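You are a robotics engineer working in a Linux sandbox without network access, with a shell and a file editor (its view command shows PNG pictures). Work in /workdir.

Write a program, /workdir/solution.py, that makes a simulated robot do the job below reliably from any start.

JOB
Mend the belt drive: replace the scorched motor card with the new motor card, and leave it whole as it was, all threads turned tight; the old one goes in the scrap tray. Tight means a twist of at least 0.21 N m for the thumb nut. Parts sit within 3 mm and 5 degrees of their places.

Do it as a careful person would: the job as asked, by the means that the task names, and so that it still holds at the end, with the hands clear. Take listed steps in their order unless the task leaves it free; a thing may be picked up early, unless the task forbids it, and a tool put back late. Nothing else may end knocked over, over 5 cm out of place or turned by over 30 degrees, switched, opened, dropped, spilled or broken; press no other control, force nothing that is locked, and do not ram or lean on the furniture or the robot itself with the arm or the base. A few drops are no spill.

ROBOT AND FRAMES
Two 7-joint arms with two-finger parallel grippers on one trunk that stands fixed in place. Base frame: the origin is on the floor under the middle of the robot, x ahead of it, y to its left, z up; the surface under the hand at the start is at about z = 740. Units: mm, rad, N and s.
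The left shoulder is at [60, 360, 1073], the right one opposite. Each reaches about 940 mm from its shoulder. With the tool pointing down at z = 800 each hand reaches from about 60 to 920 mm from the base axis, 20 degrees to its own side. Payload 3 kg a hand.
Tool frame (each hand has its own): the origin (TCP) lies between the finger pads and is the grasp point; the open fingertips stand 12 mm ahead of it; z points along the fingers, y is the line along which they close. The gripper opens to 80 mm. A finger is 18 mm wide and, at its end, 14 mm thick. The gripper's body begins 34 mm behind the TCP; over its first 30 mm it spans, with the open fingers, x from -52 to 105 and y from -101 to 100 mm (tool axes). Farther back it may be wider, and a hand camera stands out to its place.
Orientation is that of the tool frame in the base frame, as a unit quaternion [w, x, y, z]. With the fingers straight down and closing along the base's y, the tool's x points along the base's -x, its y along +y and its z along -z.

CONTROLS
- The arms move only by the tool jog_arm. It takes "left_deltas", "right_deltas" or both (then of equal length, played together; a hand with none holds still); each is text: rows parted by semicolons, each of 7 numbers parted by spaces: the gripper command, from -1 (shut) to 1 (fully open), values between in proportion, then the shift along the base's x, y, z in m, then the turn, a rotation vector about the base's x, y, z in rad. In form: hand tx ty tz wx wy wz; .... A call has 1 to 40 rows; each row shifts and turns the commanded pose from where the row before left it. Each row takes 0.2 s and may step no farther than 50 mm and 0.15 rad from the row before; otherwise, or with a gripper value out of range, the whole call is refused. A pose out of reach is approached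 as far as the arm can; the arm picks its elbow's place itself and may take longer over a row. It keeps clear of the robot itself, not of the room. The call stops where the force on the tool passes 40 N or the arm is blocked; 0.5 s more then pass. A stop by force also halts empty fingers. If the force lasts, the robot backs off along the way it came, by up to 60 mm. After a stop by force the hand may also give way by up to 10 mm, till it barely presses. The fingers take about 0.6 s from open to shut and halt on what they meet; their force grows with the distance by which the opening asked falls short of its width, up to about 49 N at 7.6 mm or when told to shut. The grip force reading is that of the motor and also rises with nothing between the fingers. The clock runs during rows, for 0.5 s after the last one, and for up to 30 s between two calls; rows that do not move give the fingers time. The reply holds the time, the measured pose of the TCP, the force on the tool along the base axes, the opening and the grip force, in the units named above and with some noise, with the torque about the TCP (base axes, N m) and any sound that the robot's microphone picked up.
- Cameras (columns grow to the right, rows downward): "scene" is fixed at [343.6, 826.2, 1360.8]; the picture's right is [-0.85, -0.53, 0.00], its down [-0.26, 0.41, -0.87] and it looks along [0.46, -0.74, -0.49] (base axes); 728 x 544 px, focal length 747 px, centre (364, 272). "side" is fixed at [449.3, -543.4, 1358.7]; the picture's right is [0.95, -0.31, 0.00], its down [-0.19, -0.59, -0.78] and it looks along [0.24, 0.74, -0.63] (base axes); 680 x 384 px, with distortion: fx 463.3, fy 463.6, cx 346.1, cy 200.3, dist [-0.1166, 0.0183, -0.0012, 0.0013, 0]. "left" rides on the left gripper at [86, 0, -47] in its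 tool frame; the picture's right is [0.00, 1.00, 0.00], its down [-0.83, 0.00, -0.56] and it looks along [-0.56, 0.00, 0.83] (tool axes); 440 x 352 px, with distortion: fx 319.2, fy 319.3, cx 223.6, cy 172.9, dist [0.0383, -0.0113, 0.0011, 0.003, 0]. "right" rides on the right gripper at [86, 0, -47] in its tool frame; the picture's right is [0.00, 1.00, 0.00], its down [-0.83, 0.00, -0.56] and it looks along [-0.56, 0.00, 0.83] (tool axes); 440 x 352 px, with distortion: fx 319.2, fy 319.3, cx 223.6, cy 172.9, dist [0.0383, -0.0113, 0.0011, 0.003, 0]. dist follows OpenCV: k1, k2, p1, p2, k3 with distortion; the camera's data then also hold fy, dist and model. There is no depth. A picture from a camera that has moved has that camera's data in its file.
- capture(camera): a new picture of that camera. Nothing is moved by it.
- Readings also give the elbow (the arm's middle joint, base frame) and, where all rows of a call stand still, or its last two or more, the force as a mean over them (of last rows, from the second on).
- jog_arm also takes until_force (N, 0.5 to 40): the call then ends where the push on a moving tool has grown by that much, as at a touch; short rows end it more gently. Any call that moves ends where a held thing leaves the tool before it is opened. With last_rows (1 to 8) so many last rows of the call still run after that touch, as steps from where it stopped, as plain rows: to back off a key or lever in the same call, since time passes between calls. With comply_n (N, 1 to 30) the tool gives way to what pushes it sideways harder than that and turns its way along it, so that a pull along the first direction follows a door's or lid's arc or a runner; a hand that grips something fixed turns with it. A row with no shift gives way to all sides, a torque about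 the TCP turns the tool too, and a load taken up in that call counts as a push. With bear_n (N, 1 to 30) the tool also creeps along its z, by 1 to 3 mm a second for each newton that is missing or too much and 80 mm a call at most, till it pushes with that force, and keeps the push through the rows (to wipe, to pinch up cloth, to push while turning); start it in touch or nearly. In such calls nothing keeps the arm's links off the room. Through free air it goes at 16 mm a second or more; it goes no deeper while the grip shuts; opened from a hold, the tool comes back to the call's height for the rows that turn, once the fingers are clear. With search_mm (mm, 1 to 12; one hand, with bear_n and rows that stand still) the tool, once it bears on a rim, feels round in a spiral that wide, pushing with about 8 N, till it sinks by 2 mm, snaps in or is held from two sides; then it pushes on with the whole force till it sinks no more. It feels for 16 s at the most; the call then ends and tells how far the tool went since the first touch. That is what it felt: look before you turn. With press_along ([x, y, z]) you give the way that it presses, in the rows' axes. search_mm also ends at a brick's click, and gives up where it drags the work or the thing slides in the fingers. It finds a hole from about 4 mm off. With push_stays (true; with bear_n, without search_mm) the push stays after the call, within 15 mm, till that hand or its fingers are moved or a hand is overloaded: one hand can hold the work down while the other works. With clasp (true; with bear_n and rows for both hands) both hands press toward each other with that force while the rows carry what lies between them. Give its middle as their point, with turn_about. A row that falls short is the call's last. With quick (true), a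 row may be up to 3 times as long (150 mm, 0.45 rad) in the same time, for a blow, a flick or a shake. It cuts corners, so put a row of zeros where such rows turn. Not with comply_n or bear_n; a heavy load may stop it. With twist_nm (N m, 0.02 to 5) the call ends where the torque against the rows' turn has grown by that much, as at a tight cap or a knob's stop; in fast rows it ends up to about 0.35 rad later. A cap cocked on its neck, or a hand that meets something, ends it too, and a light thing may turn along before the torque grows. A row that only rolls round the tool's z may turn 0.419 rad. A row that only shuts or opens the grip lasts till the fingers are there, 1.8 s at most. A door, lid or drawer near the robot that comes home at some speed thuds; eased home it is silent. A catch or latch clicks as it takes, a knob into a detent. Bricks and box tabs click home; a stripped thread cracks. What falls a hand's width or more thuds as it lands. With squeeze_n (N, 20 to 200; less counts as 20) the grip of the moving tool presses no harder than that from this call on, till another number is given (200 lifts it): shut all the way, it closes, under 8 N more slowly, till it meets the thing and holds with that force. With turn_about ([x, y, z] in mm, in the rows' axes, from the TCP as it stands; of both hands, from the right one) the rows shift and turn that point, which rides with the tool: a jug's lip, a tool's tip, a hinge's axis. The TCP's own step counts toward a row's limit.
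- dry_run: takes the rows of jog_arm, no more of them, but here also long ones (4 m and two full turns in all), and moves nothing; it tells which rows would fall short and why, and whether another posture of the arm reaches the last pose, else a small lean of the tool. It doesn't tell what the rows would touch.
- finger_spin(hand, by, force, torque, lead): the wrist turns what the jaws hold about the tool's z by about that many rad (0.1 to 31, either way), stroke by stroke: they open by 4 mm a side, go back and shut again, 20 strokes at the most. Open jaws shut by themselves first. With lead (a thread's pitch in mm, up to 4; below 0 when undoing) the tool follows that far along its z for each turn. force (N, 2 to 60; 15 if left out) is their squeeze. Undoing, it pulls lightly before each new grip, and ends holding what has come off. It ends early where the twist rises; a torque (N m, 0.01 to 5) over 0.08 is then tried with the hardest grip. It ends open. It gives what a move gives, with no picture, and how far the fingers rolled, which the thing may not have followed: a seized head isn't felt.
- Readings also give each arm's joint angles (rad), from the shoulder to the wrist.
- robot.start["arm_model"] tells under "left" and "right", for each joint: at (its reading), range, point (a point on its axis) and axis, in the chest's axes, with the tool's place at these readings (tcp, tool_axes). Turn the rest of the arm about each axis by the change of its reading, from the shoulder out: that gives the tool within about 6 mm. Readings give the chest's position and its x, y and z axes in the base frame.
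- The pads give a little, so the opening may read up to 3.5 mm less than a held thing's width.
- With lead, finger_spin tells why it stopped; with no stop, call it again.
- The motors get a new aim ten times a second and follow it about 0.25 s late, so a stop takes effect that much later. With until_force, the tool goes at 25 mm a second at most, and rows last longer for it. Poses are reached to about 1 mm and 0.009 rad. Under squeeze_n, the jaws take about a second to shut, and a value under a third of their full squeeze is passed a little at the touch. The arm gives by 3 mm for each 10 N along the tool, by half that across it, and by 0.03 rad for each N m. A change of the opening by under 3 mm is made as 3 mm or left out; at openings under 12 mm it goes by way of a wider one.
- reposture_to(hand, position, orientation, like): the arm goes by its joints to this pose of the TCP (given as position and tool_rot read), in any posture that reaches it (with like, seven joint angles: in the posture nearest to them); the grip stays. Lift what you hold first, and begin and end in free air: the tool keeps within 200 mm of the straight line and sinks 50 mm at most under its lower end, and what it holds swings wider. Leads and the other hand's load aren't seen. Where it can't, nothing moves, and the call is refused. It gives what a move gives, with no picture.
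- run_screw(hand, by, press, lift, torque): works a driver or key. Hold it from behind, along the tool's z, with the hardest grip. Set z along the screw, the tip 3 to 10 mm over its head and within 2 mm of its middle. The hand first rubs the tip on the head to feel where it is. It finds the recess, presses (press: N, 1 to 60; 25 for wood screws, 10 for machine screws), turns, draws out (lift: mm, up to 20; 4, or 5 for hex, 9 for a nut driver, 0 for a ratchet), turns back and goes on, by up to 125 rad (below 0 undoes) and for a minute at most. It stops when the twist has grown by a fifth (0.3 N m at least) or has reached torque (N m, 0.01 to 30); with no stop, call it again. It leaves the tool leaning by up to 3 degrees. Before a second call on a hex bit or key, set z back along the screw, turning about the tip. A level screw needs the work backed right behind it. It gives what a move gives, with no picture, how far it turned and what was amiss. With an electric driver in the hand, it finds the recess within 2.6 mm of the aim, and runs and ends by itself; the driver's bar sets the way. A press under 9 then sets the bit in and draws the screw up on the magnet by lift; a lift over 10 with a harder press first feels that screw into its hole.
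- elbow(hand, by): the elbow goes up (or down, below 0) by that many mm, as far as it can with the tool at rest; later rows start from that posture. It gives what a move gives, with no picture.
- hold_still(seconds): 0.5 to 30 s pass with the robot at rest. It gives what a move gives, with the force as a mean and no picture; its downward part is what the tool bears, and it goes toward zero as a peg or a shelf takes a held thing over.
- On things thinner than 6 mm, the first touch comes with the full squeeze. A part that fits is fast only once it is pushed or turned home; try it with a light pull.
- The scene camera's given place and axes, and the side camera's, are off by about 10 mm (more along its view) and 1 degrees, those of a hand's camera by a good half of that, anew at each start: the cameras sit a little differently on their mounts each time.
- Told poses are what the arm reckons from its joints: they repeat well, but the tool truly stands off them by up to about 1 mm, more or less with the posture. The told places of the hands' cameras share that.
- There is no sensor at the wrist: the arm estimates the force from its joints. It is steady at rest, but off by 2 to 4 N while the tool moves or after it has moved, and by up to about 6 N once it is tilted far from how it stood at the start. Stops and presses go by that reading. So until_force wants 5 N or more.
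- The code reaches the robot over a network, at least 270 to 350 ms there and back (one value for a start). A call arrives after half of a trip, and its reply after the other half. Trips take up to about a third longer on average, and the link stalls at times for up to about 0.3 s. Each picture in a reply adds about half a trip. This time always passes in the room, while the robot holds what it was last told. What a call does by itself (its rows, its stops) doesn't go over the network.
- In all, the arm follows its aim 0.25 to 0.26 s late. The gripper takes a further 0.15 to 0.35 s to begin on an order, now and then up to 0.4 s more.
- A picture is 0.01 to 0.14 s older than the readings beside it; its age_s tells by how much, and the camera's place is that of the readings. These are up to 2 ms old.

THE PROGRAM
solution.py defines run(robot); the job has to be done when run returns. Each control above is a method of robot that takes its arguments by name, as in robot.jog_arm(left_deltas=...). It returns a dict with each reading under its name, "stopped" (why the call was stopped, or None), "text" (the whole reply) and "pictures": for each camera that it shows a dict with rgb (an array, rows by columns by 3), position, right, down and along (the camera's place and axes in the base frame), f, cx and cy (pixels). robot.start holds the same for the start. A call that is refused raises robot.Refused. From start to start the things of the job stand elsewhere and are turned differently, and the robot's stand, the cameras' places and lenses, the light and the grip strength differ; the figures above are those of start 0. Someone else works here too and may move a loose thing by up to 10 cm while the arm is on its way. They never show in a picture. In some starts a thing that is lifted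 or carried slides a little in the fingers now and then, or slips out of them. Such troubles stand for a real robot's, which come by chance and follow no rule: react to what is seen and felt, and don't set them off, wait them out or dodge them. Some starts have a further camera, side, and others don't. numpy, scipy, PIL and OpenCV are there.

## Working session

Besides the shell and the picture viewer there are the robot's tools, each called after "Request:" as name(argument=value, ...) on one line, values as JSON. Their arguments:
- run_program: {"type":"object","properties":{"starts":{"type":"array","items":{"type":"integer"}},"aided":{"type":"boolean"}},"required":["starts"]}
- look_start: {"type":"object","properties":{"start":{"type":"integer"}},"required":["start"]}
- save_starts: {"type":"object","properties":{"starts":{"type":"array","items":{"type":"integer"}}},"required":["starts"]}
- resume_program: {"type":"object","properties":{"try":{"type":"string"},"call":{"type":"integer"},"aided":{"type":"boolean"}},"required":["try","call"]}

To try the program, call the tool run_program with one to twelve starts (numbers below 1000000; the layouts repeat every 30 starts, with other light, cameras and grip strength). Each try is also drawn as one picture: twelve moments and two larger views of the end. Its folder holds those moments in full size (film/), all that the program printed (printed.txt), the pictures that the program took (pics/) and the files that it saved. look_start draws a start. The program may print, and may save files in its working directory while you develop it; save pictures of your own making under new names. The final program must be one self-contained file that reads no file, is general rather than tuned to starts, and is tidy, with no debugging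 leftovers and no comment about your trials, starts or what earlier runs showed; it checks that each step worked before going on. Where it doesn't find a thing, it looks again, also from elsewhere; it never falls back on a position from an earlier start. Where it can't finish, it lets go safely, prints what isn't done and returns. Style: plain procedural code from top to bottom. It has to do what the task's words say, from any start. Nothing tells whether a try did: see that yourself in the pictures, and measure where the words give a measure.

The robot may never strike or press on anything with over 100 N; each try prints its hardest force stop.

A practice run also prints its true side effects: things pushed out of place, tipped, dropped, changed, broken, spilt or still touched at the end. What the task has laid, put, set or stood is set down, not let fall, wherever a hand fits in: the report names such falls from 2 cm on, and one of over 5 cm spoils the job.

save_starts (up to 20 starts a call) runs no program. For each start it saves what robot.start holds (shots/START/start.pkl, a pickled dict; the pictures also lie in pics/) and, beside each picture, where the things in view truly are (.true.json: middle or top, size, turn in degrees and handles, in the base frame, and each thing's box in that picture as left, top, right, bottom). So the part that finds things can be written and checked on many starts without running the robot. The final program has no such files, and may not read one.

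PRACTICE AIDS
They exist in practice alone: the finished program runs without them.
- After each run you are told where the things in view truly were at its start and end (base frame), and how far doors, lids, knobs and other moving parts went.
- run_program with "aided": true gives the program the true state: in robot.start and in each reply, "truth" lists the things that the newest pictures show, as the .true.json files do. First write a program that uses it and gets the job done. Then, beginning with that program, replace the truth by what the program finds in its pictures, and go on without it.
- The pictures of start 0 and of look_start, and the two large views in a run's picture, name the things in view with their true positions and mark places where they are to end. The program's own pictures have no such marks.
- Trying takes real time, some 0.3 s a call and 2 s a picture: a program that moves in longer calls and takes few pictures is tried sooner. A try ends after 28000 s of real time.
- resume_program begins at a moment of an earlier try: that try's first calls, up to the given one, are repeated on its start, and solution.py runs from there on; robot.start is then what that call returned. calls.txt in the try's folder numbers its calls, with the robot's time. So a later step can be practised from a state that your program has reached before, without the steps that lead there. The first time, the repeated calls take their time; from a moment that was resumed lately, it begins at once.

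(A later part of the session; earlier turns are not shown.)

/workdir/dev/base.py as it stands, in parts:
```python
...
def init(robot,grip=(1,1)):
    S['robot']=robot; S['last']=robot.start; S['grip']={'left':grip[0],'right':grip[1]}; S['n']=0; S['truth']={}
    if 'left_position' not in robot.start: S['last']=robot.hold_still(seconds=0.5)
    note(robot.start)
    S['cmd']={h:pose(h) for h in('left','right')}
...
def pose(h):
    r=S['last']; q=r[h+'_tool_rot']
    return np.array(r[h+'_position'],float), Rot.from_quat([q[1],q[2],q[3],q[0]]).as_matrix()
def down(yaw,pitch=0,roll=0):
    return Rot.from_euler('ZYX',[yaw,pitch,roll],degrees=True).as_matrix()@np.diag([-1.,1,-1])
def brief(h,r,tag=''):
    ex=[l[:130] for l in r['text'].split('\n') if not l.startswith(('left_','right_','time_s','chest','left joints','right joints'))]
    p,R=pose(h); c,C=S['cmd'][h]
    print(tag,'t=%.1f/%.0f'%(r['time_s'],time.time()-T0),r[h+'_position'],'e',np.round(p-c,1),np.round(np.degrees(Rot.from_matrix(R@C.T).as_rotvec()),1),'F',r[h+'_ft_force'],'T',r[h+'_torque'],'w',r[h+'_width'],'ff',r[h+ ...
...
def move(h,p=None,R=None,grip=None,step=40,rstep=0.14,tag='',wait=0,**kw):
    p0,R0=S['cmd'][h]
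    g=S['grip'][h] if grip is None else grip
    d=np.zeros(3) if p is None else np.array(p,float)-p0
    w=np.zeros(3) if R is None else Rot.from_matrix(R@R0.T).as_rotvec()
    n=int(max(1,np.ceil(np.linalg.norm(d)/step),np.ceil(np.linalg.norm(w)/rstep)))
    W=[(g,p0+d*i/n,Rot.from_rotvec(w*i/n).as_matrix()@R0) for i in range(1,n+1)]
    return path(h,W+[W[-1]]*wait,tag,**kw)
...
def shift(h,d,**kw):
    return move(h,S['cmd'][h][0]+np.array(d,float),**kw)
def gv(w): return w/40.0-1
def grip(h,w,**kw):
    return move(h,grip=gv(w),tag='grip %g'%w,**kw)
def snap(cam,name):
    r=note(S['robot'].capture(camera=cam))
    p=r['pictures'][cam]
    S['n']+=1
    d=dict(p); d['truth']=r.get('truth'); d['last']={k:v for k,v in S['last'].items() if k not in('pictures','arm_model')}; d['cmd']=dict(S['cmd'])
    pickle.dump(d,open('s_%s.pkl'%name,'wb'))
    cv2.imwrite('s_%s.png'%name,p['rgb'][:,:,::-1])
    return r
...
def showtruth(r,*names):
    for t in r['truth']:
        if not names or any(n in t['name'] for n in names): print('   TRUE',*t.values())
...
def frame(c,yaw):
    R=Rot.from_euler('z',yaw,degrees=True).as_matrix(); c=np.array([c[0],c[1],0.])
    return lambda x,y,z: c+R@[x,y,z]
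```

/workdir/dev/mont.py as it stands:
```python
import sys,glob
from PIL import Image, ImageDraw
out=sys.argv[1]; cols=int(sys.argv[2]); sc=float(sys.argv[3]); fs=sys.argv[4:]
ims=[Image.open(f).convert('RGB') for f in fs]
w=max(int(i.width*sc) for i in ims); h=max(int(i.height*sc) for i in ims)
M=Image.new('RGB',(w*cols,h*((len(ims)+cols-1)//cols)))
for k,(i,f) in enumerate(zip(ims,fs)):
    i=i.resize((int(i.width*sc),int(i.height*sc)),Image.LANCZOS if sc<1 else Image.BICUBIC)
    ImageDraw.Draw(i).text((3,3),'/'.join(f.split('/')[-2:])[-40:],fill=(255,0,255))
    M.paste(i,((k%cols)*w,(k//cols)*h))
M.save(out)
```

```bash
cd /workdir; cut -c1-210 runs/008_start0/printed.txt | sed "s/\['stops so far.*//" | head -95; python dev/mont.py v/a.png 4 1.1 runs/008_start0/s_c_{above,at,grip,up,refit0_0,refit1_0,refit0_1,refit-2_0,refit0_-2,refit0_3,high,down}.png
```

```text
 t=315.4/81 [739.2, 176.9, 949.7] e [-0.2 -1.  -0.3] [ 0.1  0.1 -0. ] F [-1.4, -0.2, -2.0] T [-0.04, -0.11, -0.01] w 15.9 ff 0.1 j7 -0.89 
 t=317.3/83 [741.0, 174.0, 870.4] e [ 0.3 -0.1  0.4] [0.2 0.  0.1] F [-0.7, 0.1, -2.2] T [0.1, -0.06, 0.04] w 15.9 ff 0.1 j7 -0.87 
cam probe 4 t=320.4/85 [741.1, 174.2, 823.6] e [0. 0. 0.] [0. 0. 0.] F [-1.9, 0.2, -2.0] T [0.0, -0.06, 0.04] w 15.9 ff 0.1 j7 -0.86 ["stopped in row 2 (left hand): the force on the tool changed by as much as w
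 t=321.9/86 [740.3, 173.7, 869.5] e [-0.4 -0.4 -0.5] [-0.1  0.1 -0.2] F [-0.2, 0.5, -4.7] T [-0.12, 0.16, -0.25] w 15.9 ff 0.0 j7 -0.87 
 t=323.0/86 [742.4, 169.0, 870.3] e [ 0.1 -0.4  0.3] [-0.1  0.1 -0.2] F [-1.0, -0.1, -2.8] T [-0.04, 0.13, -0.11] w 15.9 ff 0.0 j7 -0.86 
cam probe 9 t=326.0/88 [742.6, 169.3, 827.0] e [0. 0. 0.] [0. 0. 0.] F [-1.1, 1.8, -1.8] T [-0.17, -0.06, 0.19] w 15.9 ff 0.0 j7 -0.85 ["stopped in row 2 (left hand): the force on the tool changed by as much as
 t=327.4/90 [742.0, 169.1, 869.8] e [-0.3 -0.3 -0.2] [-0.1  0.1  0. ] F [0.8, 1.9, -4.1] T [-0.25, 0.09, -0.13] w 15.9 ff 0.1 j7 -0.86 
 t=329.1/91 [738.3, 177.9, 950.4] e [-1.1 -0.   0.4] [-0.2 -0.  -0. ] F [-1.4, 0.2, -2.3] T [-0.08, -0.01, -0.2] w 15.9 ff 0.0 j7 -0.89 
 t=332.4/93 [738.1, 132.4, 930.1] e [-0.6 -0.9  0.1] [ 0.3  0.3 -0.3] F [-0.7, 1.0, -1.7] T [-0.11, 0.06, 0.01] w 21.9 ff 0.0 j7 -2.03 
 t=333.8/94 [738.9, 132.8, 880.6] e [ 0.2 -0.5  0.6] [ 0.1  0.4 -0.1] F [-0.4, 1.0, -1.6] T [-0.2, 0.1, -0.02] w 21.9 ff 0.0 j7 -1.97 
comb down t=337.7/97 [738.6, 133.8, 826.2] e [0. 0. 0.] [0. 0. 0.] F [-2.0, 0.7, -2.2] T [-0.15, -0.34, -0.08] w 21.6 ff 0.0 j7 -1.91 ["stopped in row 2 (left hand): the force on the tool changed by as much as 
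grip 0 t=341.7/104 [738.4, 133.2, 826.4] e [-0.2 -0.6  0.2] [0. 0. 0.] F [-1.1, 1.1, -2.1] T [-0.24, -0.3, -0.08] w 13.2 ff 31.7 j7 -1.91 
pull t=343.7/107 [738.3, 133.2, 828.3] e [-0.3 -0.6  0.1] [0. 0. 0.] F [-0.7, 0.6, -2.7] T [-0.21, -0.33, -0.11] w 13.2 ff 32.0 j7 -1.91 
pull t=345.2/108 [738.3, 133.2, 830.2] e [-0.3 -0.6  0. ] [0. 0. 0.] F [-0.6, 0.4, -2.6] T [-0.16, -0.28, -0.21] w 13.2 ff 31.5 j7 -1.91 
pull t=346.7/109 [738.4, 133.1, 832.4] e [-0.2 -0.7  0.2] [0. 0. 0.] F [-1.0, 0.9, -2.9] T [-0.24, -0.27, -0.28] w 13.2 ff 31.5 j7 -1.92 
pull t=348.1/111 [738.4, 133.0, 834.7] e [-0.2 -0.8  0.5] [0. 0. 0.] F [-0.9, 0.1, -3.2] T [-0.05, -0.21, -0.15] w 13.2 ff 31.4 j7 -1.92 
pull t=349.6/112 [738.5, 133.1, 836.4] e [-0.1 -0.7  0.2] [0. 0. 0.] F [-0.9, 1.0, -3.2] T [-0.12, -0.2, -0.24] w 13.2 ff 30.8 j7 -1.92 
 t=351.4/113 [738.5, 133.1, 856.5] e [-0.1 -0.7  0.3] [0. 0. 0.] F [-1.3, 0.0, -2.4] T [0.03, -0.04, -0.06] w 13.2 ff 31.3 j7 -1.94 
   TRUE drive chassis [739.0, 178.0, 810.0] [180.0, 122.0, 141.0] -71.0 0 [740.0, 881.0]
   TRUE card comb [726.0, 217.0, 814.0] [14.0, 84.0, 19.0] -71.0 0 [804.0, 823.0]
   TRUE card comb [753.0, 138.0, 844.0] [14.0, 84.0, 19.0] -71.0 0 [834.0, 853.0]
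 t=352.9/116 [738.8, 132.2, 835.4] e [ 0.1 -1.1  0.4] [ 0.  -0.1  0. ] F [-0.8, 1.7, -2.5] T [-0.25, 0.01, 0.01] w 13.2 ff 31.8 j7 -1.92 
refit 0 0 t=354.6/118 [739.3, 132.7, 826.2] e [0. 0. 0.] [0. 0. 0.] F [-0.4, 0.7, -2.1] T [-0.07, -0.04, 0.23] w 13.2 ff 31.6 j7 -1.91 ["stopped in row 1 (left hand): the force on the tool changed by as much as
   TRUE card comb [726.0, 217.0, 814.0] [14.0, 84.0, 19.0] -71.0 0 [804.0, 823.0]
   TRUE card comb [754.0, 138.0, 814.0] [14.0, 84.0, 19.0] -71.0 0 [804.0, 823.0]
 t=356.8/121 [738.6, 132.7, 845.9] e [-0.7  0.  -0.3] [0. 0. 0.] F [-1.9, 0.0, -2.7] T [-0.06, -0.18, -0.15] w 13.2 ff 31.6 j7 -1.93 
 t=357.9/123 [737.8, 131.7, 835.1] e [-1.2 -0.7  0.1] [ 0.  -0.1  0. ] F [-0.4, 1.6, -2.1] T [-0.25, -0.11, -0.08] w 13.2 ff 31.4 j7 -1.92 
refit 1 0 t=359.6/125 [738.8, 132.6, 826.1] e [0. 0. 0.] [0. 0. 0.] F [-0.2, 1.6, -2.5] T [-0.33, -0.08, -0.04] w 13.2 ff 31.1 j7 -1.91 ["stopped in row 1 (left hand): the force on the tool changed by as much a
   TRUE card comb [726.0, 217.0, 814.0] [14.0, 84.0, 19.0] -71.0 0 [804.0, 823.0]
   TRUE card comb [753.0, 137.0, 814.0] [14.0, 84.0, 19.0] -71.0 0 [804.0, 823.0]
 t=361.8/129 [737.9, 132.4, 846.0] e [-0.9 -0.2 -0.1] [0. 0. 0.] F [-0.6, -0.8, -2.6] T [0.03, -0.06, -0.06] w 13.2 ff 31.2 j7 -1.93 
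 t=362.8/130 [738.9, 133.1, 835.1] e [-0.7 -0.5  0.1] [0. 0. 0.] F [-1.2, 0.5, -3.6] T [-0.19, -0.15, 0.04] w 13.2 ff 31.4 j7 -1.92 
refit 0 1 t=364.6/132 [739.9, 133.4, 826.4] e [0. 0. 0.] [0. 0. 0.] F [-0.8, 0.1, -1.9] T [-0.22, -0.02, 0.08] w 13.2 ff 31.8 j7 -1.91 ["stopped in row 1 (left hand): the force on the tool changed by as much as
   TRUE card comb [727.0, 218.0, 814.0] [14.0, 84.0, 19.0] -71.0 0 [804.0, 823.0]
   TRUE card comb [754.0, 138.0, 814.0] [14.0, 84.0, 19.0] -71.0 0 [804.0, 823.0]
 t=366.8/135 [739.0, 133.4, 845.5] e [-0.9  0.  -0.9] [0. 0. 0.] F [-1.0, -0.9, -3.1] T [0.02, -0.09, 0.0] w 13.2 ff 32.5 j7 -1.93 
 t=367.9/136 [737.0, 134.8, 835.0] e [-1.  -0.4  0. ] [ 0.  -0.1  0. ] F [-2.1, 0.8, -1.6] T [-0.21, -0.33, 0.19] w 13.2 ff 31.5 j7 -1.92 
refit -2 0 t=369.3/138 [737.6, 135.4, 831.3] e [0. 0. 0.] [0. 0. 0.] F [-0.2, -0.6, -1.2] T [-0.03, -0.1, 0.16] w 13.2 ff 31.7 j7 -1.92 ["stopped in row 1 (left hand): the force on the tool changed by as much a
   TRUE card comb [726.0, 217.0, 814.0] [14.0, 84.0, 19.0] -71.0 0 [804.0, 823.0]
   TRUE card comb [752.0, 140.0, 819.0] [14.0, 84.0, 19.0] -71.0 0 [809.0, 828.0]
 t=371.6/141 [737.0, 135.1, 850.6] e [-0.6 -0.3 -0.7] [0. 0. 0.] F [-0.3, 1.9, -1.7] T [-0.26, -0.12, -0.07] w 13.2 ff 31.3 j7 -1.93 
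 t=372.6/142 [736.5, 132.1, 835.2] e [-0.3 -0.6  0.2] [ 0.  -0.1  0. ] F [0.2, -0.4, -0.5] T [-0.03, 0.13, 0.08] w 13.2 ff 31.4 j7 -1.91 
refit 0 -2 t=374.2/144 [736.8, 132.7, 830.3] e [0. 0. 0.] [0. 0. 0.] F [1.1, 1.0, -1.1] T [-0.29, 0.11, 0.12] w 13.2 ff 31.1 j7 -1.91 ["stopped in row 1 (left hand): the force on the tool changed by as much as 
   TRUE card comb [726.0, 217.0, 814.0] [14.0, 84.0, 19.0] -71.0 0 [804.0, 823.0]
   TRUE card comb [751.0, 137.0, 818.0] [14.0, 84.0, 19.0] -71.0 0 [809.0, 828.0]
 t=376.4/147 [736.6, 132.3, 850.7] e [-0.2 -0.4  0.4] [0. 0. 0.] F [-0.8, 1.2, -2.5] T [-0.23, -0.11, -0.19] w 13.2 ff 31.1 j7 -1.93 
 t=377.5/149 [740.9, 133.9, 836.0] e [-0.6 -0.4  1. ] [-0.1 -0.1 -0. ] F [-1.9, 0.8, -2.1] T [-0.15, -0.15, -0.15] w 13.2 ff 31.4 j7 -1.93 
refit 0 3 t=379.1/151 [741.8, 134.4, 831.3] e [0. 0. 0.] [0. 0. 0.] F [-0.7, 0.8, -1.7] T [-0.23, -0.03, -0.02] w 13.2 ff 31.3 j7 -1.92 ["stopped in row 1 (left hand): the force on the tool changed by as much a
   TRUE card comb [726.0, 217.0, 814.0] [14.0, 84.0, 19.0] -71.0 0 [804.0, 823.0]
   TRUE card comb [756.0, 139.0, 819.0] [14.0, 84.0, 19.0] -71.0 0 [809.0, 828.0]
 t=381.2/154 [741.1, 133.7, 851.4] e [-0.7 -0.7  0.1] [0. 0. 0.] F [-1.5, 0.8, -1.2] T [-0.23, -0.08, -0.23] w 13.2 ff 32.1 j7 -1.94 
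 t=382.9/156 [737.8, 133.5, 929.9] e [-0.9  0.2 -0.1] [0. 0. 0.] F [-1.9, 0.9, -3.9] T [-0.08, -0.25, -0.12] w 13.2 ff 31.6 j7 -2.02 
 t=385.9/161 [699.1, 429.5, 929.5] e [-0.9 -0.5 -0.5] [ 0.  -0.2 -0. ] F [0.2, 1.4, -3.3] T [-0.13, -0.2, -0.19] w 13.2 ff 31.8 j7 -2.96 
 t=388.1/164 [678.5, 430.8, 794.2] e [0. 0. 0.] [0. 0. 0.] F [0.0, 1.1, -1.7] T [-0.26, -0.06, 0.18] w 13.2 ff 31.7 j7 -2.72 
park t=389.5/166 [679.5, 429.0, 793.7] e [0. 0. 0.] [0. 0. 0.] F [-0.6, 1.3, -0.5] T [-0.26, -0.04, -0.13] w 13.2 ff 31.6 j7 -2.72 
grip 22 t=391.7/168 [679.4, 429.2, 793.6] e [-0.1  0.2 -0.1] [ 0.1 -0.1 -0.1] F [-2.1, 1.4, 1.2] T [-0.14, -0.1, -0.1] w 22.1 ff 0.1 j7 -2.71 
   TRUE card comb [726.0, 217.0, 814.0] [14.0, 84.0, 19.0] -71.0 0 [804.0, 823.0]
   TRUE card comb [695.0, 427.0, 749.0] [14.0, 84.0, 19.0] -97.0 0 [740.0, 759.0]
 t=394.1/170 [679.0, 430.4, 928.7] e [-1.   0.4 -1.3] [-0.3 -0.2 -0.1] F [0.0, 1.7, -2.1] T [-0.08, -0.2, -0.13] w 22.1 ff 0.1 j7 -2.94 
 t=396.2/172 [711.2, 213.0, 928.6] e [-0.5  0.1 -1.4] [-0.4 -0.2 -0.3] F [-0.7, 0.2, -2.0] T [-0.1, 0.08, -0.07] w 22.1 ff 0.1 j7 -2.08 
 t=397.7/173 [711.4, 212.7, 879.2] e [-0.3 -0.2 -0.8] [-0.6 -0.5 -0.4] F [0.4, 1.7, -3.3] T [-0.28, -0.03, 0.13] w 22.1 ff 0.0 j7 -1.99 
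comb2 down t=401.0/176 [711.4, 212.1, 827.1] e [0. 0. 0.] [0. 0. 0.] F [-0.5, -1.7, -0.9] T [0.04, -0.1, 0.12] w 21.9 ff 0.0 j7 -1.90 
grip 0 t=403.0/179 [710.9, 213.6, 827.2] e [-0.5  1.5  0.1] [-0.  -0.   0.1] F [-0.4, -1.3, -1.9] T [0.03, -0.17, -0.01] w 13.2 ff 32.7 j7 -1.90 
 t=405.5/181 [711.4, 213.0, 857.5] e [0.  0.9 0.4] [ 0.1 -0.   0.1] F [-1.4, -0.8, -2.6] T [0.07, -0.26, -0.28] w 13.2 ff 32.8 j7 -1.95 
 t=407.8/184 [711.9, 214.1, 929.7] e [ 0.2  1.2 -0.3] [ 0.1 -0.   0.1] F [-0.3, 1.1, -2.7] T [-0.17, -0.23, -0.17] w 13.2 ff 32.2 j7 -2.08 
 t=409.5/185 [679.8, 361.0, 929.7] e [-0.2  1.  -0.3] [ 0.1 -0.1 -0. ] F [-0.3, -1.0, -2.7] T [0.03, -0.05, 0.12] w 13.2 ff 33.1 j7 -2.78 
 t=410.8/187 [659.7, 291.4, 930.3] e [-0.3  1.4  0.3] [ 0.1 -0.1  0.1] F [-0.7, 0.6, -3.4] T [-0.22, -0.06, -0.05] w 13.2 ff 33.1 j7 -2.60 
 t=413.2/189 [630.2, 282.1, 791.0] e [0.2 2.1 1. ] [-0.  -0.2  0.2] F [-1.0, 0.1, -3.1] T [-0.07, -0.13, 0.07] w 13.2 ff 33.1 j7 -2.09 
park t=415.5/191 [630.2, 281.5, 763.3] e [0. 0. 0.] [0. 0. 0.] F [-1.4, 0.1, -1.9] T [0.0, -0.1, 0.08] w 13.2 ff 33.2 j7 -1.99 
grip 22 t=417.2/192 [630.3, 281.4, 763.3] e [ 0.1 -0.1  0. ] [0. 0. 0.] F [-1.0, -0.4, -1.8] T [0.06, -0.08, 0.08] w 22.1 ff 0.0 j7 -1.99 
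   TRUE card comb [646.0, 281.0, 749.0] [14.0, 84.0, 19.0] -90.0 0 [740.0, 759.0]
   TRUE card comb [695.0, 427.0, 749.0] [14.0, 84.0, 19.0] -97.0 0 [740.0, 759.0]
 t=419.6/195 [629.7, 279.7, 929.1] e [-0.3 -0.3 -0.9] [-0.1  0.  -0. ] F [-1.2, 1.0, -3.0] T [-0.23, -0.06, -0.26] w 22.1 ff 0.0 j7 -2.57 
 t=423.4/197 [739.1, 177.4, 930.1] e [-0.3 -0.5  0.1] [-0.2  0.   0. ] F [-2.1, 0.8, -3.8] T [-0.21, -0.24, -0.01] w 16.2 ff 0.0 j7 -0.78 
 t=425.5/199 [739.2, 177.4, 869.6] e [-0.2 -0.5 -0.4] [-0.1  0.1 -0. ] F [-0.2, 0.1, -1.5] T [0.01, 0.13, 0.05] w 16.2 ff 0.0 j7 -0.76 
card down t=428.2/201 [739.0, 177.6, 821.5] e [-0.4 -0.3 -0.5] [-0.2  0.  -0. ] F [-0.7, -0.2, -2.4] T [-0.04, -0.07, 0.2] w 16.2 ff 0.1 j7 -0.74 
grip 0 t=430.2/204 [739.5, 178.0, 821.8] e [ 0.1  0.1 -0.2] [-0.1  0.1 -0. ] F [-1.4, 0.6, -3.2] T [-0.07, -0.06, 0.13] w 9.5 ff 48.5 j7 -0.74 
pull t=432.3/207 [739.5, 178.0, 821.8] e [ 0.1  0.1 -2.2] [-0.2  0.  -0. ] F [-0.6, 0.2, -8.3] T [-0.12, -0.1, 0.16] w 9.5 ff 49.1 j7 -0.74 
pull t=433.7/208 [739.3, 178.2, 823.0] e [-0.1  0.3 -3. ] [-0.2  0.  -0. ] F [-0.4, -0.5, -11.6] T [-0.12, -0.01, 0.13] w 9.5 ff 49.1 j7 -0.74 
pull t=435.2/210 [739.1, 178.4, 824.5] e [-0.3  0.5 -3.5] [-0.2  0.  -0. ] F [-1.7, -0.5, -11.9] T [-0.15, -0.07, 0.08] w 9.5 ff 49.0 j7 -0.74 
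pull t=436.8/212 [739.5, 178.3, 829.7] e [ 0.1  0.4 -0.3] [-0.2  0.   0. ] F [0.1, 0.7, -2.6] T [-0.22, 0.16, 0.12] w 9.5 ff 49.4 j7 -0.74 ['heard: pop', 'stops so far: 1, the hardest at 40 N']
pull t=438.3/213 [739.5, 178.3, 831.6] e [ 0.1  0.4 -0.4] [-0.2  0.  -0. ] F [0.3, 0.1, -3.2] T [-0.06, 0.22, 0.0] w 9.5 ff 49.4 j7 -0.74 
pull t=439.7/215 [739.4, 178.1, 833.4] e [ 0.   0.2 -0.6] [-0.2  0.  -0. ] F [0.2, 0.6, -3.9] T [-0.11, 0.28, -0.09] w 9.5 ff 48.2 j7 -0.74 
pull t=441.2/217 [739.4, 178.1, 835.2] e [ 0.   0.2 -0.8] [-0.2  0.  -0. ] F [0.3, 0.2, -4.6] T [-0.03, 0.22, -0.04] w 9.5 ff 49.4 j7 -0.74 
pull t=442.7/219 [739.7, 177.3, 837.3] e [ 0.3 -0.6 -0.7] [-0.2  0.  -0. ] F [0.0, -0.3, -3.4] T [-0.05, 0.29, -0.08] w 9.5 ff 48.9 j7 -0.74 
   TRUE drive chassis [739.0, 178.0, 810.0] [180.0, 122.0, 141.0] -71.0 0 [740.0, 881.0]
   TRUE card comb [646.0, 281.0, 749.0] [14.0, 84.0, 19.0] -90.0 0 [740.0, 759.0]
   TRUE card comb [695.0, 427.0, 749.0] [14.0, 84.0, 19.0] -97.0 0 [740.0, 759.0]
   TRUE speed card [768.0, 188.0, 791.0] [138.0, 10.0, 72.0] -71.0 0 [755.0, 827.0]
   TRUE motor card [836.0, 451.0, 781.0] [138.0, 10.0, 72.0] -102.0 0 [745.0, 817.0]
   TRUE brake card [711.0, 168.0, 791.0] [138.0, 10.0, 72.0] -71.0 0 [755.0, 827.0]
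   TRUE scorched motor card [740.0, 177.0, 807.0] [138.0, 10.0, 72.0] -71.0 0 [770.0, 843.0]
   TRUE card holder [836.0, 451.0, 752.0] [160.0, 48.0, 24.0] -102.0 0 [740.0, 764.0]
 t=445.9/223 [739.9, 177.7, 901.6] e [ 0.5 -0.2 -0.4] [-0.2 -0.1 -0.1] F [-0.9, -0.3, -2.6] T [-0.01, -0.03, -0.01] w 9.5 ff 48.9 j7 -0.77 
   TRUE drive chassis [739.0, 178.0, 810.0] [180.0, 122.0, 141.0] -71.0 0 [740.0, 881.0]
```

View /workdir/v/a.png

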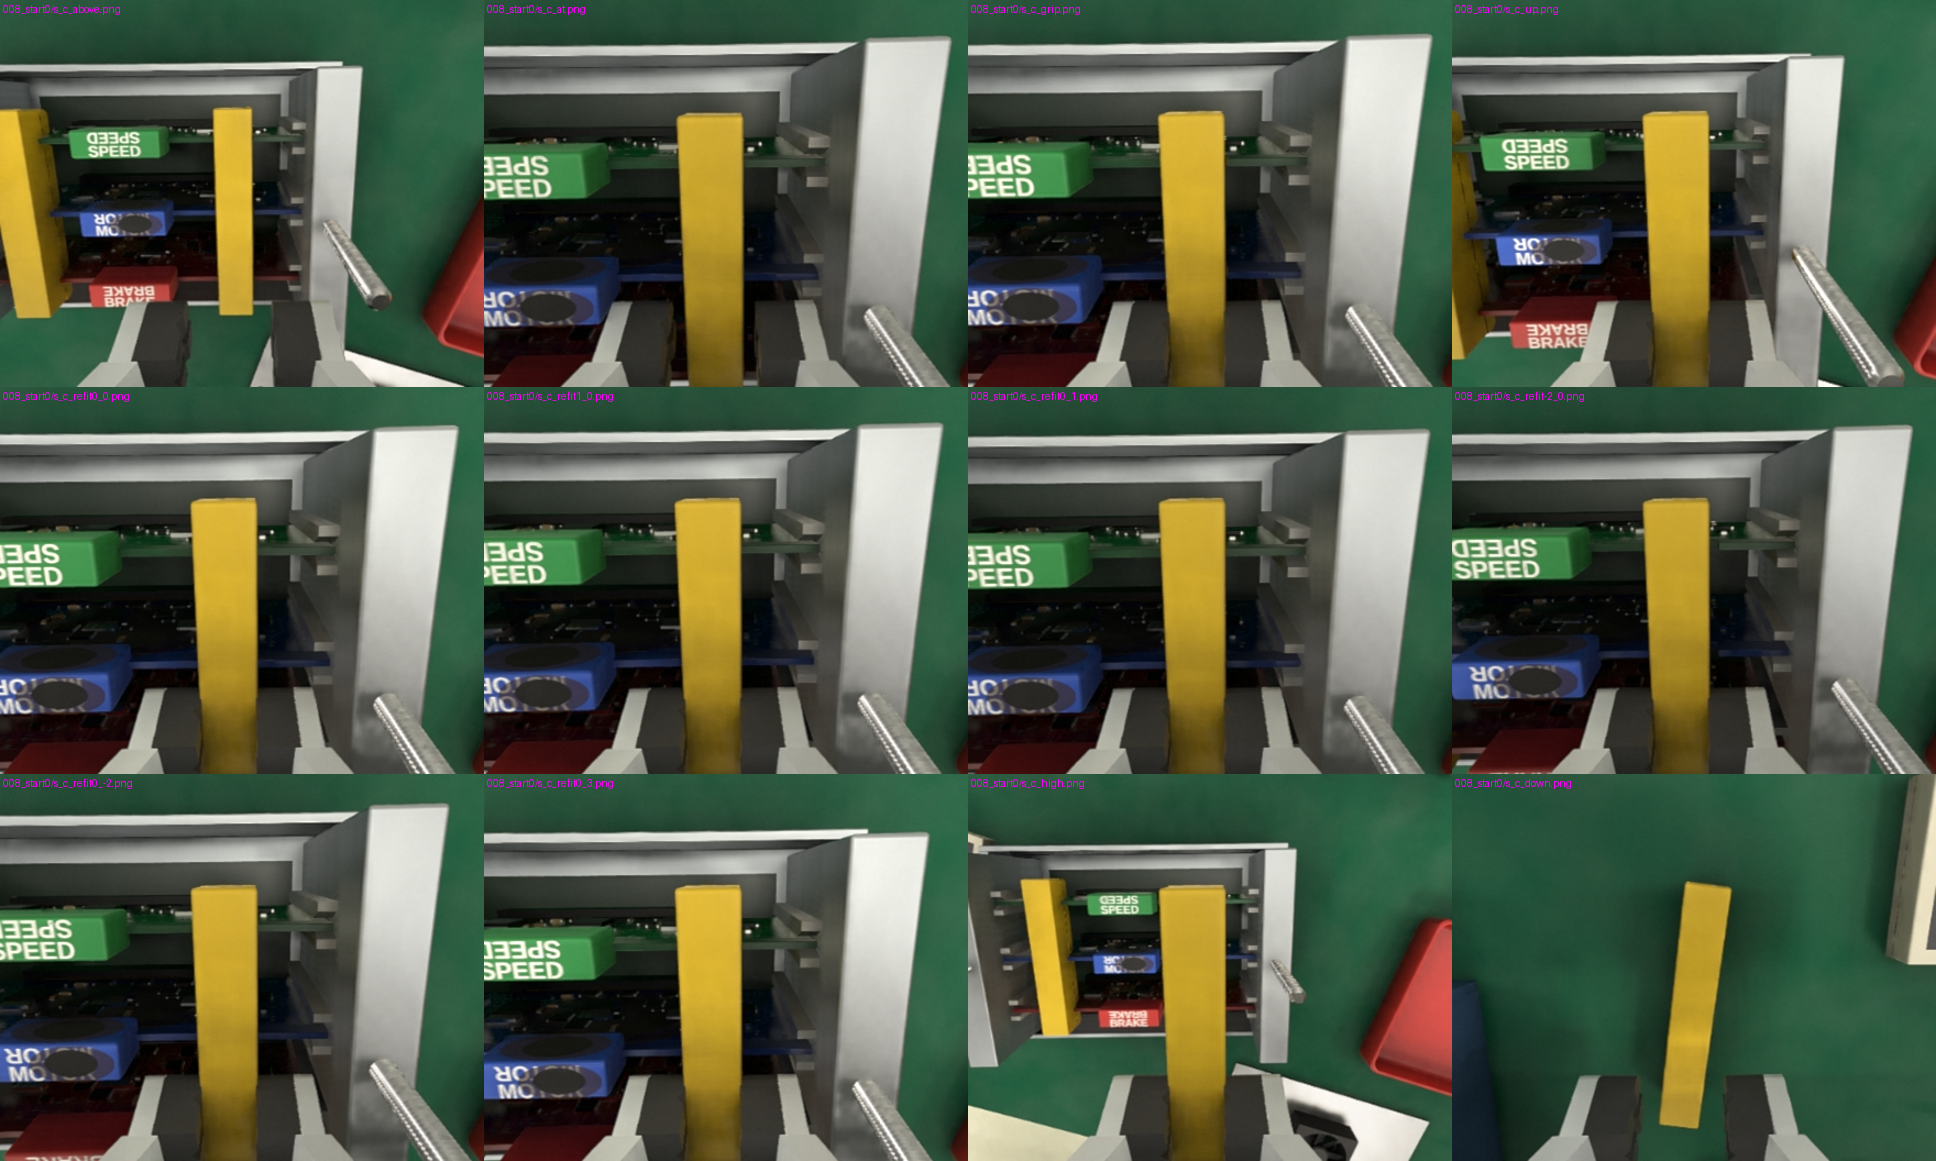

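```bash
cd /workdir; tail -2 runs/008_start0/calls.txt; sed -i "s/'chest','left joints','right joints'/'chest','left joints','right joints','stops so far'/" dev/base.py
cat > dev/e3.py <<'E'
def run(robot):
    init(robot,grip=(-1,1))
    h='left'; yaw=-71.3; D=frame([739.4,177.9],yaw)
    for dx,dy,da in((2,0,0),(-4,0,0),(0,2,0),(0,-3.5,0),(0,0,2.5)):
        move(h,D(dx,dy,890),down(yaw+da,10),step=10)
        move(h,D(dx,dy,850),until_force=8,wait=2,tag='card %g %g %g'%(dx,dy,da))
        showtruth(snap(h,'k%d_%d_%d'%(dx,dy,da)),'scorched','chassis')
        p=pose(h)[0]; move(h,[p[0],p[1],890],step=10)
    move(h,D(0,0,890),down(yaw,10))
    move(h,D(0,0,815),until_force=6,tag='card touch')
    for k in range(9): shift(h,[0,0,-1.5],wait=2,tag='push')
    showtruth(snap(h,'k_home'),'scorched','chassis')
    shift(h,[0,0,5],wait=2); grip(h,16); showtruth(snap(h,'k_rel'),'scorched','chassis')
    move(h,D(0,0,930),step=20)
    R=down(yaw-90,20)
    for (c,cy,cx) in(([695,427],-97,42),([646,281],-90,-42)):
        C=frame(c,cy)
        move(h,C(0,-15,930),down(cy-90,20) ,grip=gv(22))
        if cx>0: move(h,C(0,15,930),down(cy+90,20)); R=down(yaw+90,20); s=1
        else: R=down(yaw-90,20); s=-1
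        if cx>0: continue
        move(h,C(0,15*s,800))
        move(h,C(0,15*s,759),until_force=6); grip(h,0,squeeze_n=40)
        move(h,C(0,15*s,930)); snap(h,'comb_hand')
        move(h,D(cx,15*s,930),R); move(h,D(cx,15*s,850),step=20)
        move(h,D(cx,15*s,815),until_force=8,tag='comb in'); grip(h,19); showtruth(snap(h,'comb_in'),'comb')
        move(h,D(cx,15*s,812),until_force=6,tag='deeper')
        move(h,D(cx,15*s,930),step=20)
    P=frame([610,-0.6],-90)
    move(h,P(0,0,930),down(-90),grip=gv(70)); move(h,P(0,0,790)); move(h,P(0,0,757),until_force=8); grip(h,0,squeeze_n=200)
    move(h,P(0,0,930)); move(h,D(0,0,930),down(yaw)); showtruth(snap(h,'p_hand'),'fan')
    for dx,dy in((1,0),(-2,0),(0,2),(0,-3),(0,0)):
        move(h,D(dx,dy,905),step=10)
        move(h,D(dx,dy,880),until_force=8,wait=2,tag='plate %g %g'%(dx,dy))
        showtruth(snap(h,'p%d_%d'%(dx,dy)),'fan','chassis')
        if dx or dy: p=pose(h)[0]; move(h,[p[0],p[1],905],step=10)
    move(h,D(0,0,842),until_force=8,tag='plate down'); grip(h,70); showtruth(snap(h,'p_rel'),'fan','chassis')
    move(h,D(0,0,930))
    P=frame([740,329.3],-90)
    move(h,P(0,0,930),down(-90),grip=gv(76)); move(h,P(0,0,790)); move(h,P(0,0,753),until_force=8); grip(h,0,squeeze_n=25)
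    move(h,P(0,0,930)); move(h,D(0,0,930),down(yaw)); showtruth(snap(h,'f_hand'),'filter')
    for dx,dy in((2,0),(0,3.5),(0,0)):
        move(h,D(dx,dy,875),step=10)
        move(h,D(dx,dy,852),until_force=8,wait=2,tag='filter %g %g'%(dx,dy))
        showtruth(snap(h,'f%d_%d'%(dx,dy)),'filter')
    grip(h,76); showtruth(snap(h,'f_rel'),'filter')
    move(h,D(0,0,960))
    P=frame([640.6,599.4],-90)
    move(h,P(0,0,960),down(-90),grip=gv(40)); move(h,P(0,0,870)); move(h,P(0,0,841),until_force=8); grip(h,0,squeeze_n=200)
    move(h,P(0,0,1010)); move(h,D(0,0,1010),down(yaw)); showtruth(snap(h,'v_hand'),'cover')
    for dx,dy in((2,0),(0,3),(0,0)):
        move(h,D(dx,dy,950),step=15)
        move(h,D(dx,dy,882),until_force=8,wait=2,tag='cover %g %g'%(dx,dy))
        showtruth(snap(h,'v%d_%d'%(dx,dy)),'cover','chassis')
        if dx or dy: p=pose(h)[0]; move(h,[p[0],p[1],950],step=10)
    grip(h,40); showtruth(snap(h,'v_rel'),'cover','chassis')
    move(h,D(0,0,960))
    move(h,[600,350,960],down(-90),grip=gv(42)); move(h,[600,350,790]); move(h,[600,350,754],until_force=8); grip(h,0)
    move(h,[600,350,960]); move(h,D(-77,0,930),down(0)); showtruth(snap(h,'n_hand'),'nut')
    move(h,D(-77,0,905),step=10)
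    move(h,D(-77,0,885),until_force=6,wait=2,tag='nut touch'); showtruth(snap(h,'n_touch'),'nut')
E
cat dev/base.py dev/e3.py > solution.py
```

```text
229 446.8 s capture
230 447.4 s capture
```

Request:
resume_program(try="008_start0", call=230, aided=true)

```text
start 0: the program ran to its end; ended at 661 s after 131 calls; force stops 1, the hardest at 40 N; side effects: dr nut is still touched; picture: runs/009_start0/film.png
truly, at the start (base frame, mm): drive chassis middle [739.0, 178.0, 810.0], turned -71.0 degrees; drive cover middle [739.0, 178.0, 842.0], turned -71.0 degrees; motor card middle [836.0, 451.0, 781.0], turned -102.0 degrees; thumb nut middle [714.0, 251.0, 878.0], turned -71.0 degrees; thumb nut middle [764.0, 106.0, 878.0], turned -71.0 degrees; scrap top [757.0, -99.0, 744.0], turned -90.0 degrees; scrap tray middle [757.0, -99.0, 752.0], turned -90.0 degrees
truly, at the end (base frame, mm): drive chassis middle [739.0, 178.0, 810.0], turned -71.0 degrees; card comb middle [725.0, 219.0, 819.0], turned -69.0 degrees; card comb middle [695.0, 427.0, 749.0], turned -97.0 degrees; fan plate middle [739.0, 178.0, 842.0], turned -71.0 degrees; drive cover middle [739.0, 178.0, 842.0], turned -71.0 degrees; speed card middle [768.0, 188.0, 791.0], turned -71.0 degrees; motor card middle [836.0, 451.0, 781.0], turned -102.0 degrees; brake card middle [711.0, 168.0, 791.0], turned -71.0 degrees; thumb nut middle [714.0, 251.0, 884.0], turned 137.0 degrees; thumb nut middle [600.0, 410.0, 748.0], turned 72.0 degrees; scorched motor card middle [739.0, 178.0, 796.0], turned -71.0 degrees; scrap top [757.0, -99.0, 744.0], turned -90.0 degrees; card holder middle [836.0, 451.0, 752.0], turned -102.0 degrees; leaflet middle [997.0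, 231.0, 873.0], turned -90.0 degrees; scrap tray middle [757.0, -99.0, 752.0], turned -90.0 degrees
-0.1] w 13.8 ff 48.9 j7 -0.88 
cover 0 0 t=637.0/406 [740.3, 178.0, 932.6] e [0. 0. 0.] [0. 0. 0.] F [-1.4, 0.2, -8.0] T [-0.14, -0.11, 0.01] w 13.8 ff 49.4 j7 -0.87 ["stopped in row 1 (left hand): the force on the tool changed by as much as was asked; the commanded pose now lies on the row's line"]
   TRUE drive chassis [739.0, 178.0, 810.0] [180.0, 122.0, 141.0] -71.0 0 [740.0, 881.0]
   TRUE drive cover [740.0, 176.0, 886.0] [180.0, 122.0, 108.0] -71.0 1 [831.0, 941.0]
grip 40 t=639.0/410 [740.6, 177.5, 933.4] e [ 0.3 -0.5  0.8] [ 0.1 -0.1 -0. ] F [-0.6, -0.2, -5.2] T [-0.15, -0.07, -0.06] w 40.0 ff 0.1 j7 -0.87 
   TRUE drive chassis [739.0, 178.0, 810.0] [180.0, 122.0, 141.0] -71.0 0 [740.0, 881.0]
   TRUE drive cover [739.0, 178.0, 842.0] [180.0, 122.0, 108.0] -71.0 0 [788.0, 896.0]
 t=640.8/412 [739.3, 177.9, 961.0] e [-0.1  0.   1. ] [ 0.1 -0.1 -0. ] F [-0.8, 1.1, -3.7] T [-0.2, -0.12, -0.04] w 40.0 ff 0.1 j7 -0.88 
 t=643.7/414 [600.0, 348.9, 960.5] e [ 0.  -1.1  0.5] [-0.3  0.   0. ] F [-1.0, 0.9, -2.8] T [-0.15, 0.02, 0.02] w 42.9 ff 0.1 j7 -1.52 
 t=646.3/416 [600.2, 349.3, 790.3] e [ 0.2 -0.7  0.3] [-0.3  0.   0.2] F [-1.4, 1.7, -4.4] T [-0.25, 0.07, 0.05] w 42.9 ff 0.0 j7 -1.39 
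 t=648.6/418 [599.7, 349.6, 754.9] e [-0.3 -0.4  0.9] [-0.3  0.   0.2] F [-1.3, 1.4, -4.2] T [-0.21, -0.04, 0.22] w 42.9 ff 0.1 j7 -1.37 
grip 0 t=650.6/420 [599.7, 349.7, 755.0] e [-0.3 -0.3  1. ] [-0.3  0.   0.2] F [-1.2, 1.9, -4.0] T [-0.25, 0.01, 0.2] w 26.7 ff 49.0 j7 -1.37 
 t=652.8/424 [599.3, 349.6, 960.9] e [-0.7 -0.4  0.9] [-0.3  0.2  0.2] F [-1.5, 0.6, -2.4] T [-0.12, -0.2, -0.13] w 26.7 ff 49.1 j7 -1.52 
 t=656.1/430 [714.0, 250.3, 930.0] e [-0.7 -0.5  0. ] [ 0.1 -0.3  0. ] F [-1.5, 1.6, -4.1] T [-0.18, -0.1, 0.18] w 26.7 ff 49.2 j7 0.22 
   TRUE thumb nut [714.0, 250.0, 924.0] [28.0, 28.0, 17.0] 137.0 0 [915.0, 932.0]
   TRUE thumb nut [600.0, 410.0, 748.0] [28.0, 28.0, 17.0] 72.0 0 [740.0, 757.0]
 t=658.1/434 [714.8, 250.3, 905.6] e [ 0.1 -0.5  0.6] [-0.  -0.3 -0.1] F [-1.0, 1.0, -2.4] T [-0.03, -0.1, 0.11] w 26.7 ff 49.1 j7 0.22 
nut touch t=659.9/438 [714.8, 250.9, 890.8] e [0. 0. 0.] [0. 0. 0.] F [0.3, 1.3, -4.4] T [-0.16, -0.06, 0.17] w 26.7 ff 48.6 j7 0.22 ["stopped in row 2 (left hand): the force on the tool changed by as much as was asked; the commanded pose now lies on the row's line"]
   TRUE thumb nut [714.0, 251.0, 884.0] [28.0, 28.0, 17.0] 137.0 0 [876.0, 893.0]
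   TRUE thumb nut [600.0, 410.0, 748.0] [28.0, 28.0, 17.0] 72.0 0 [740.0, 757.0]
```

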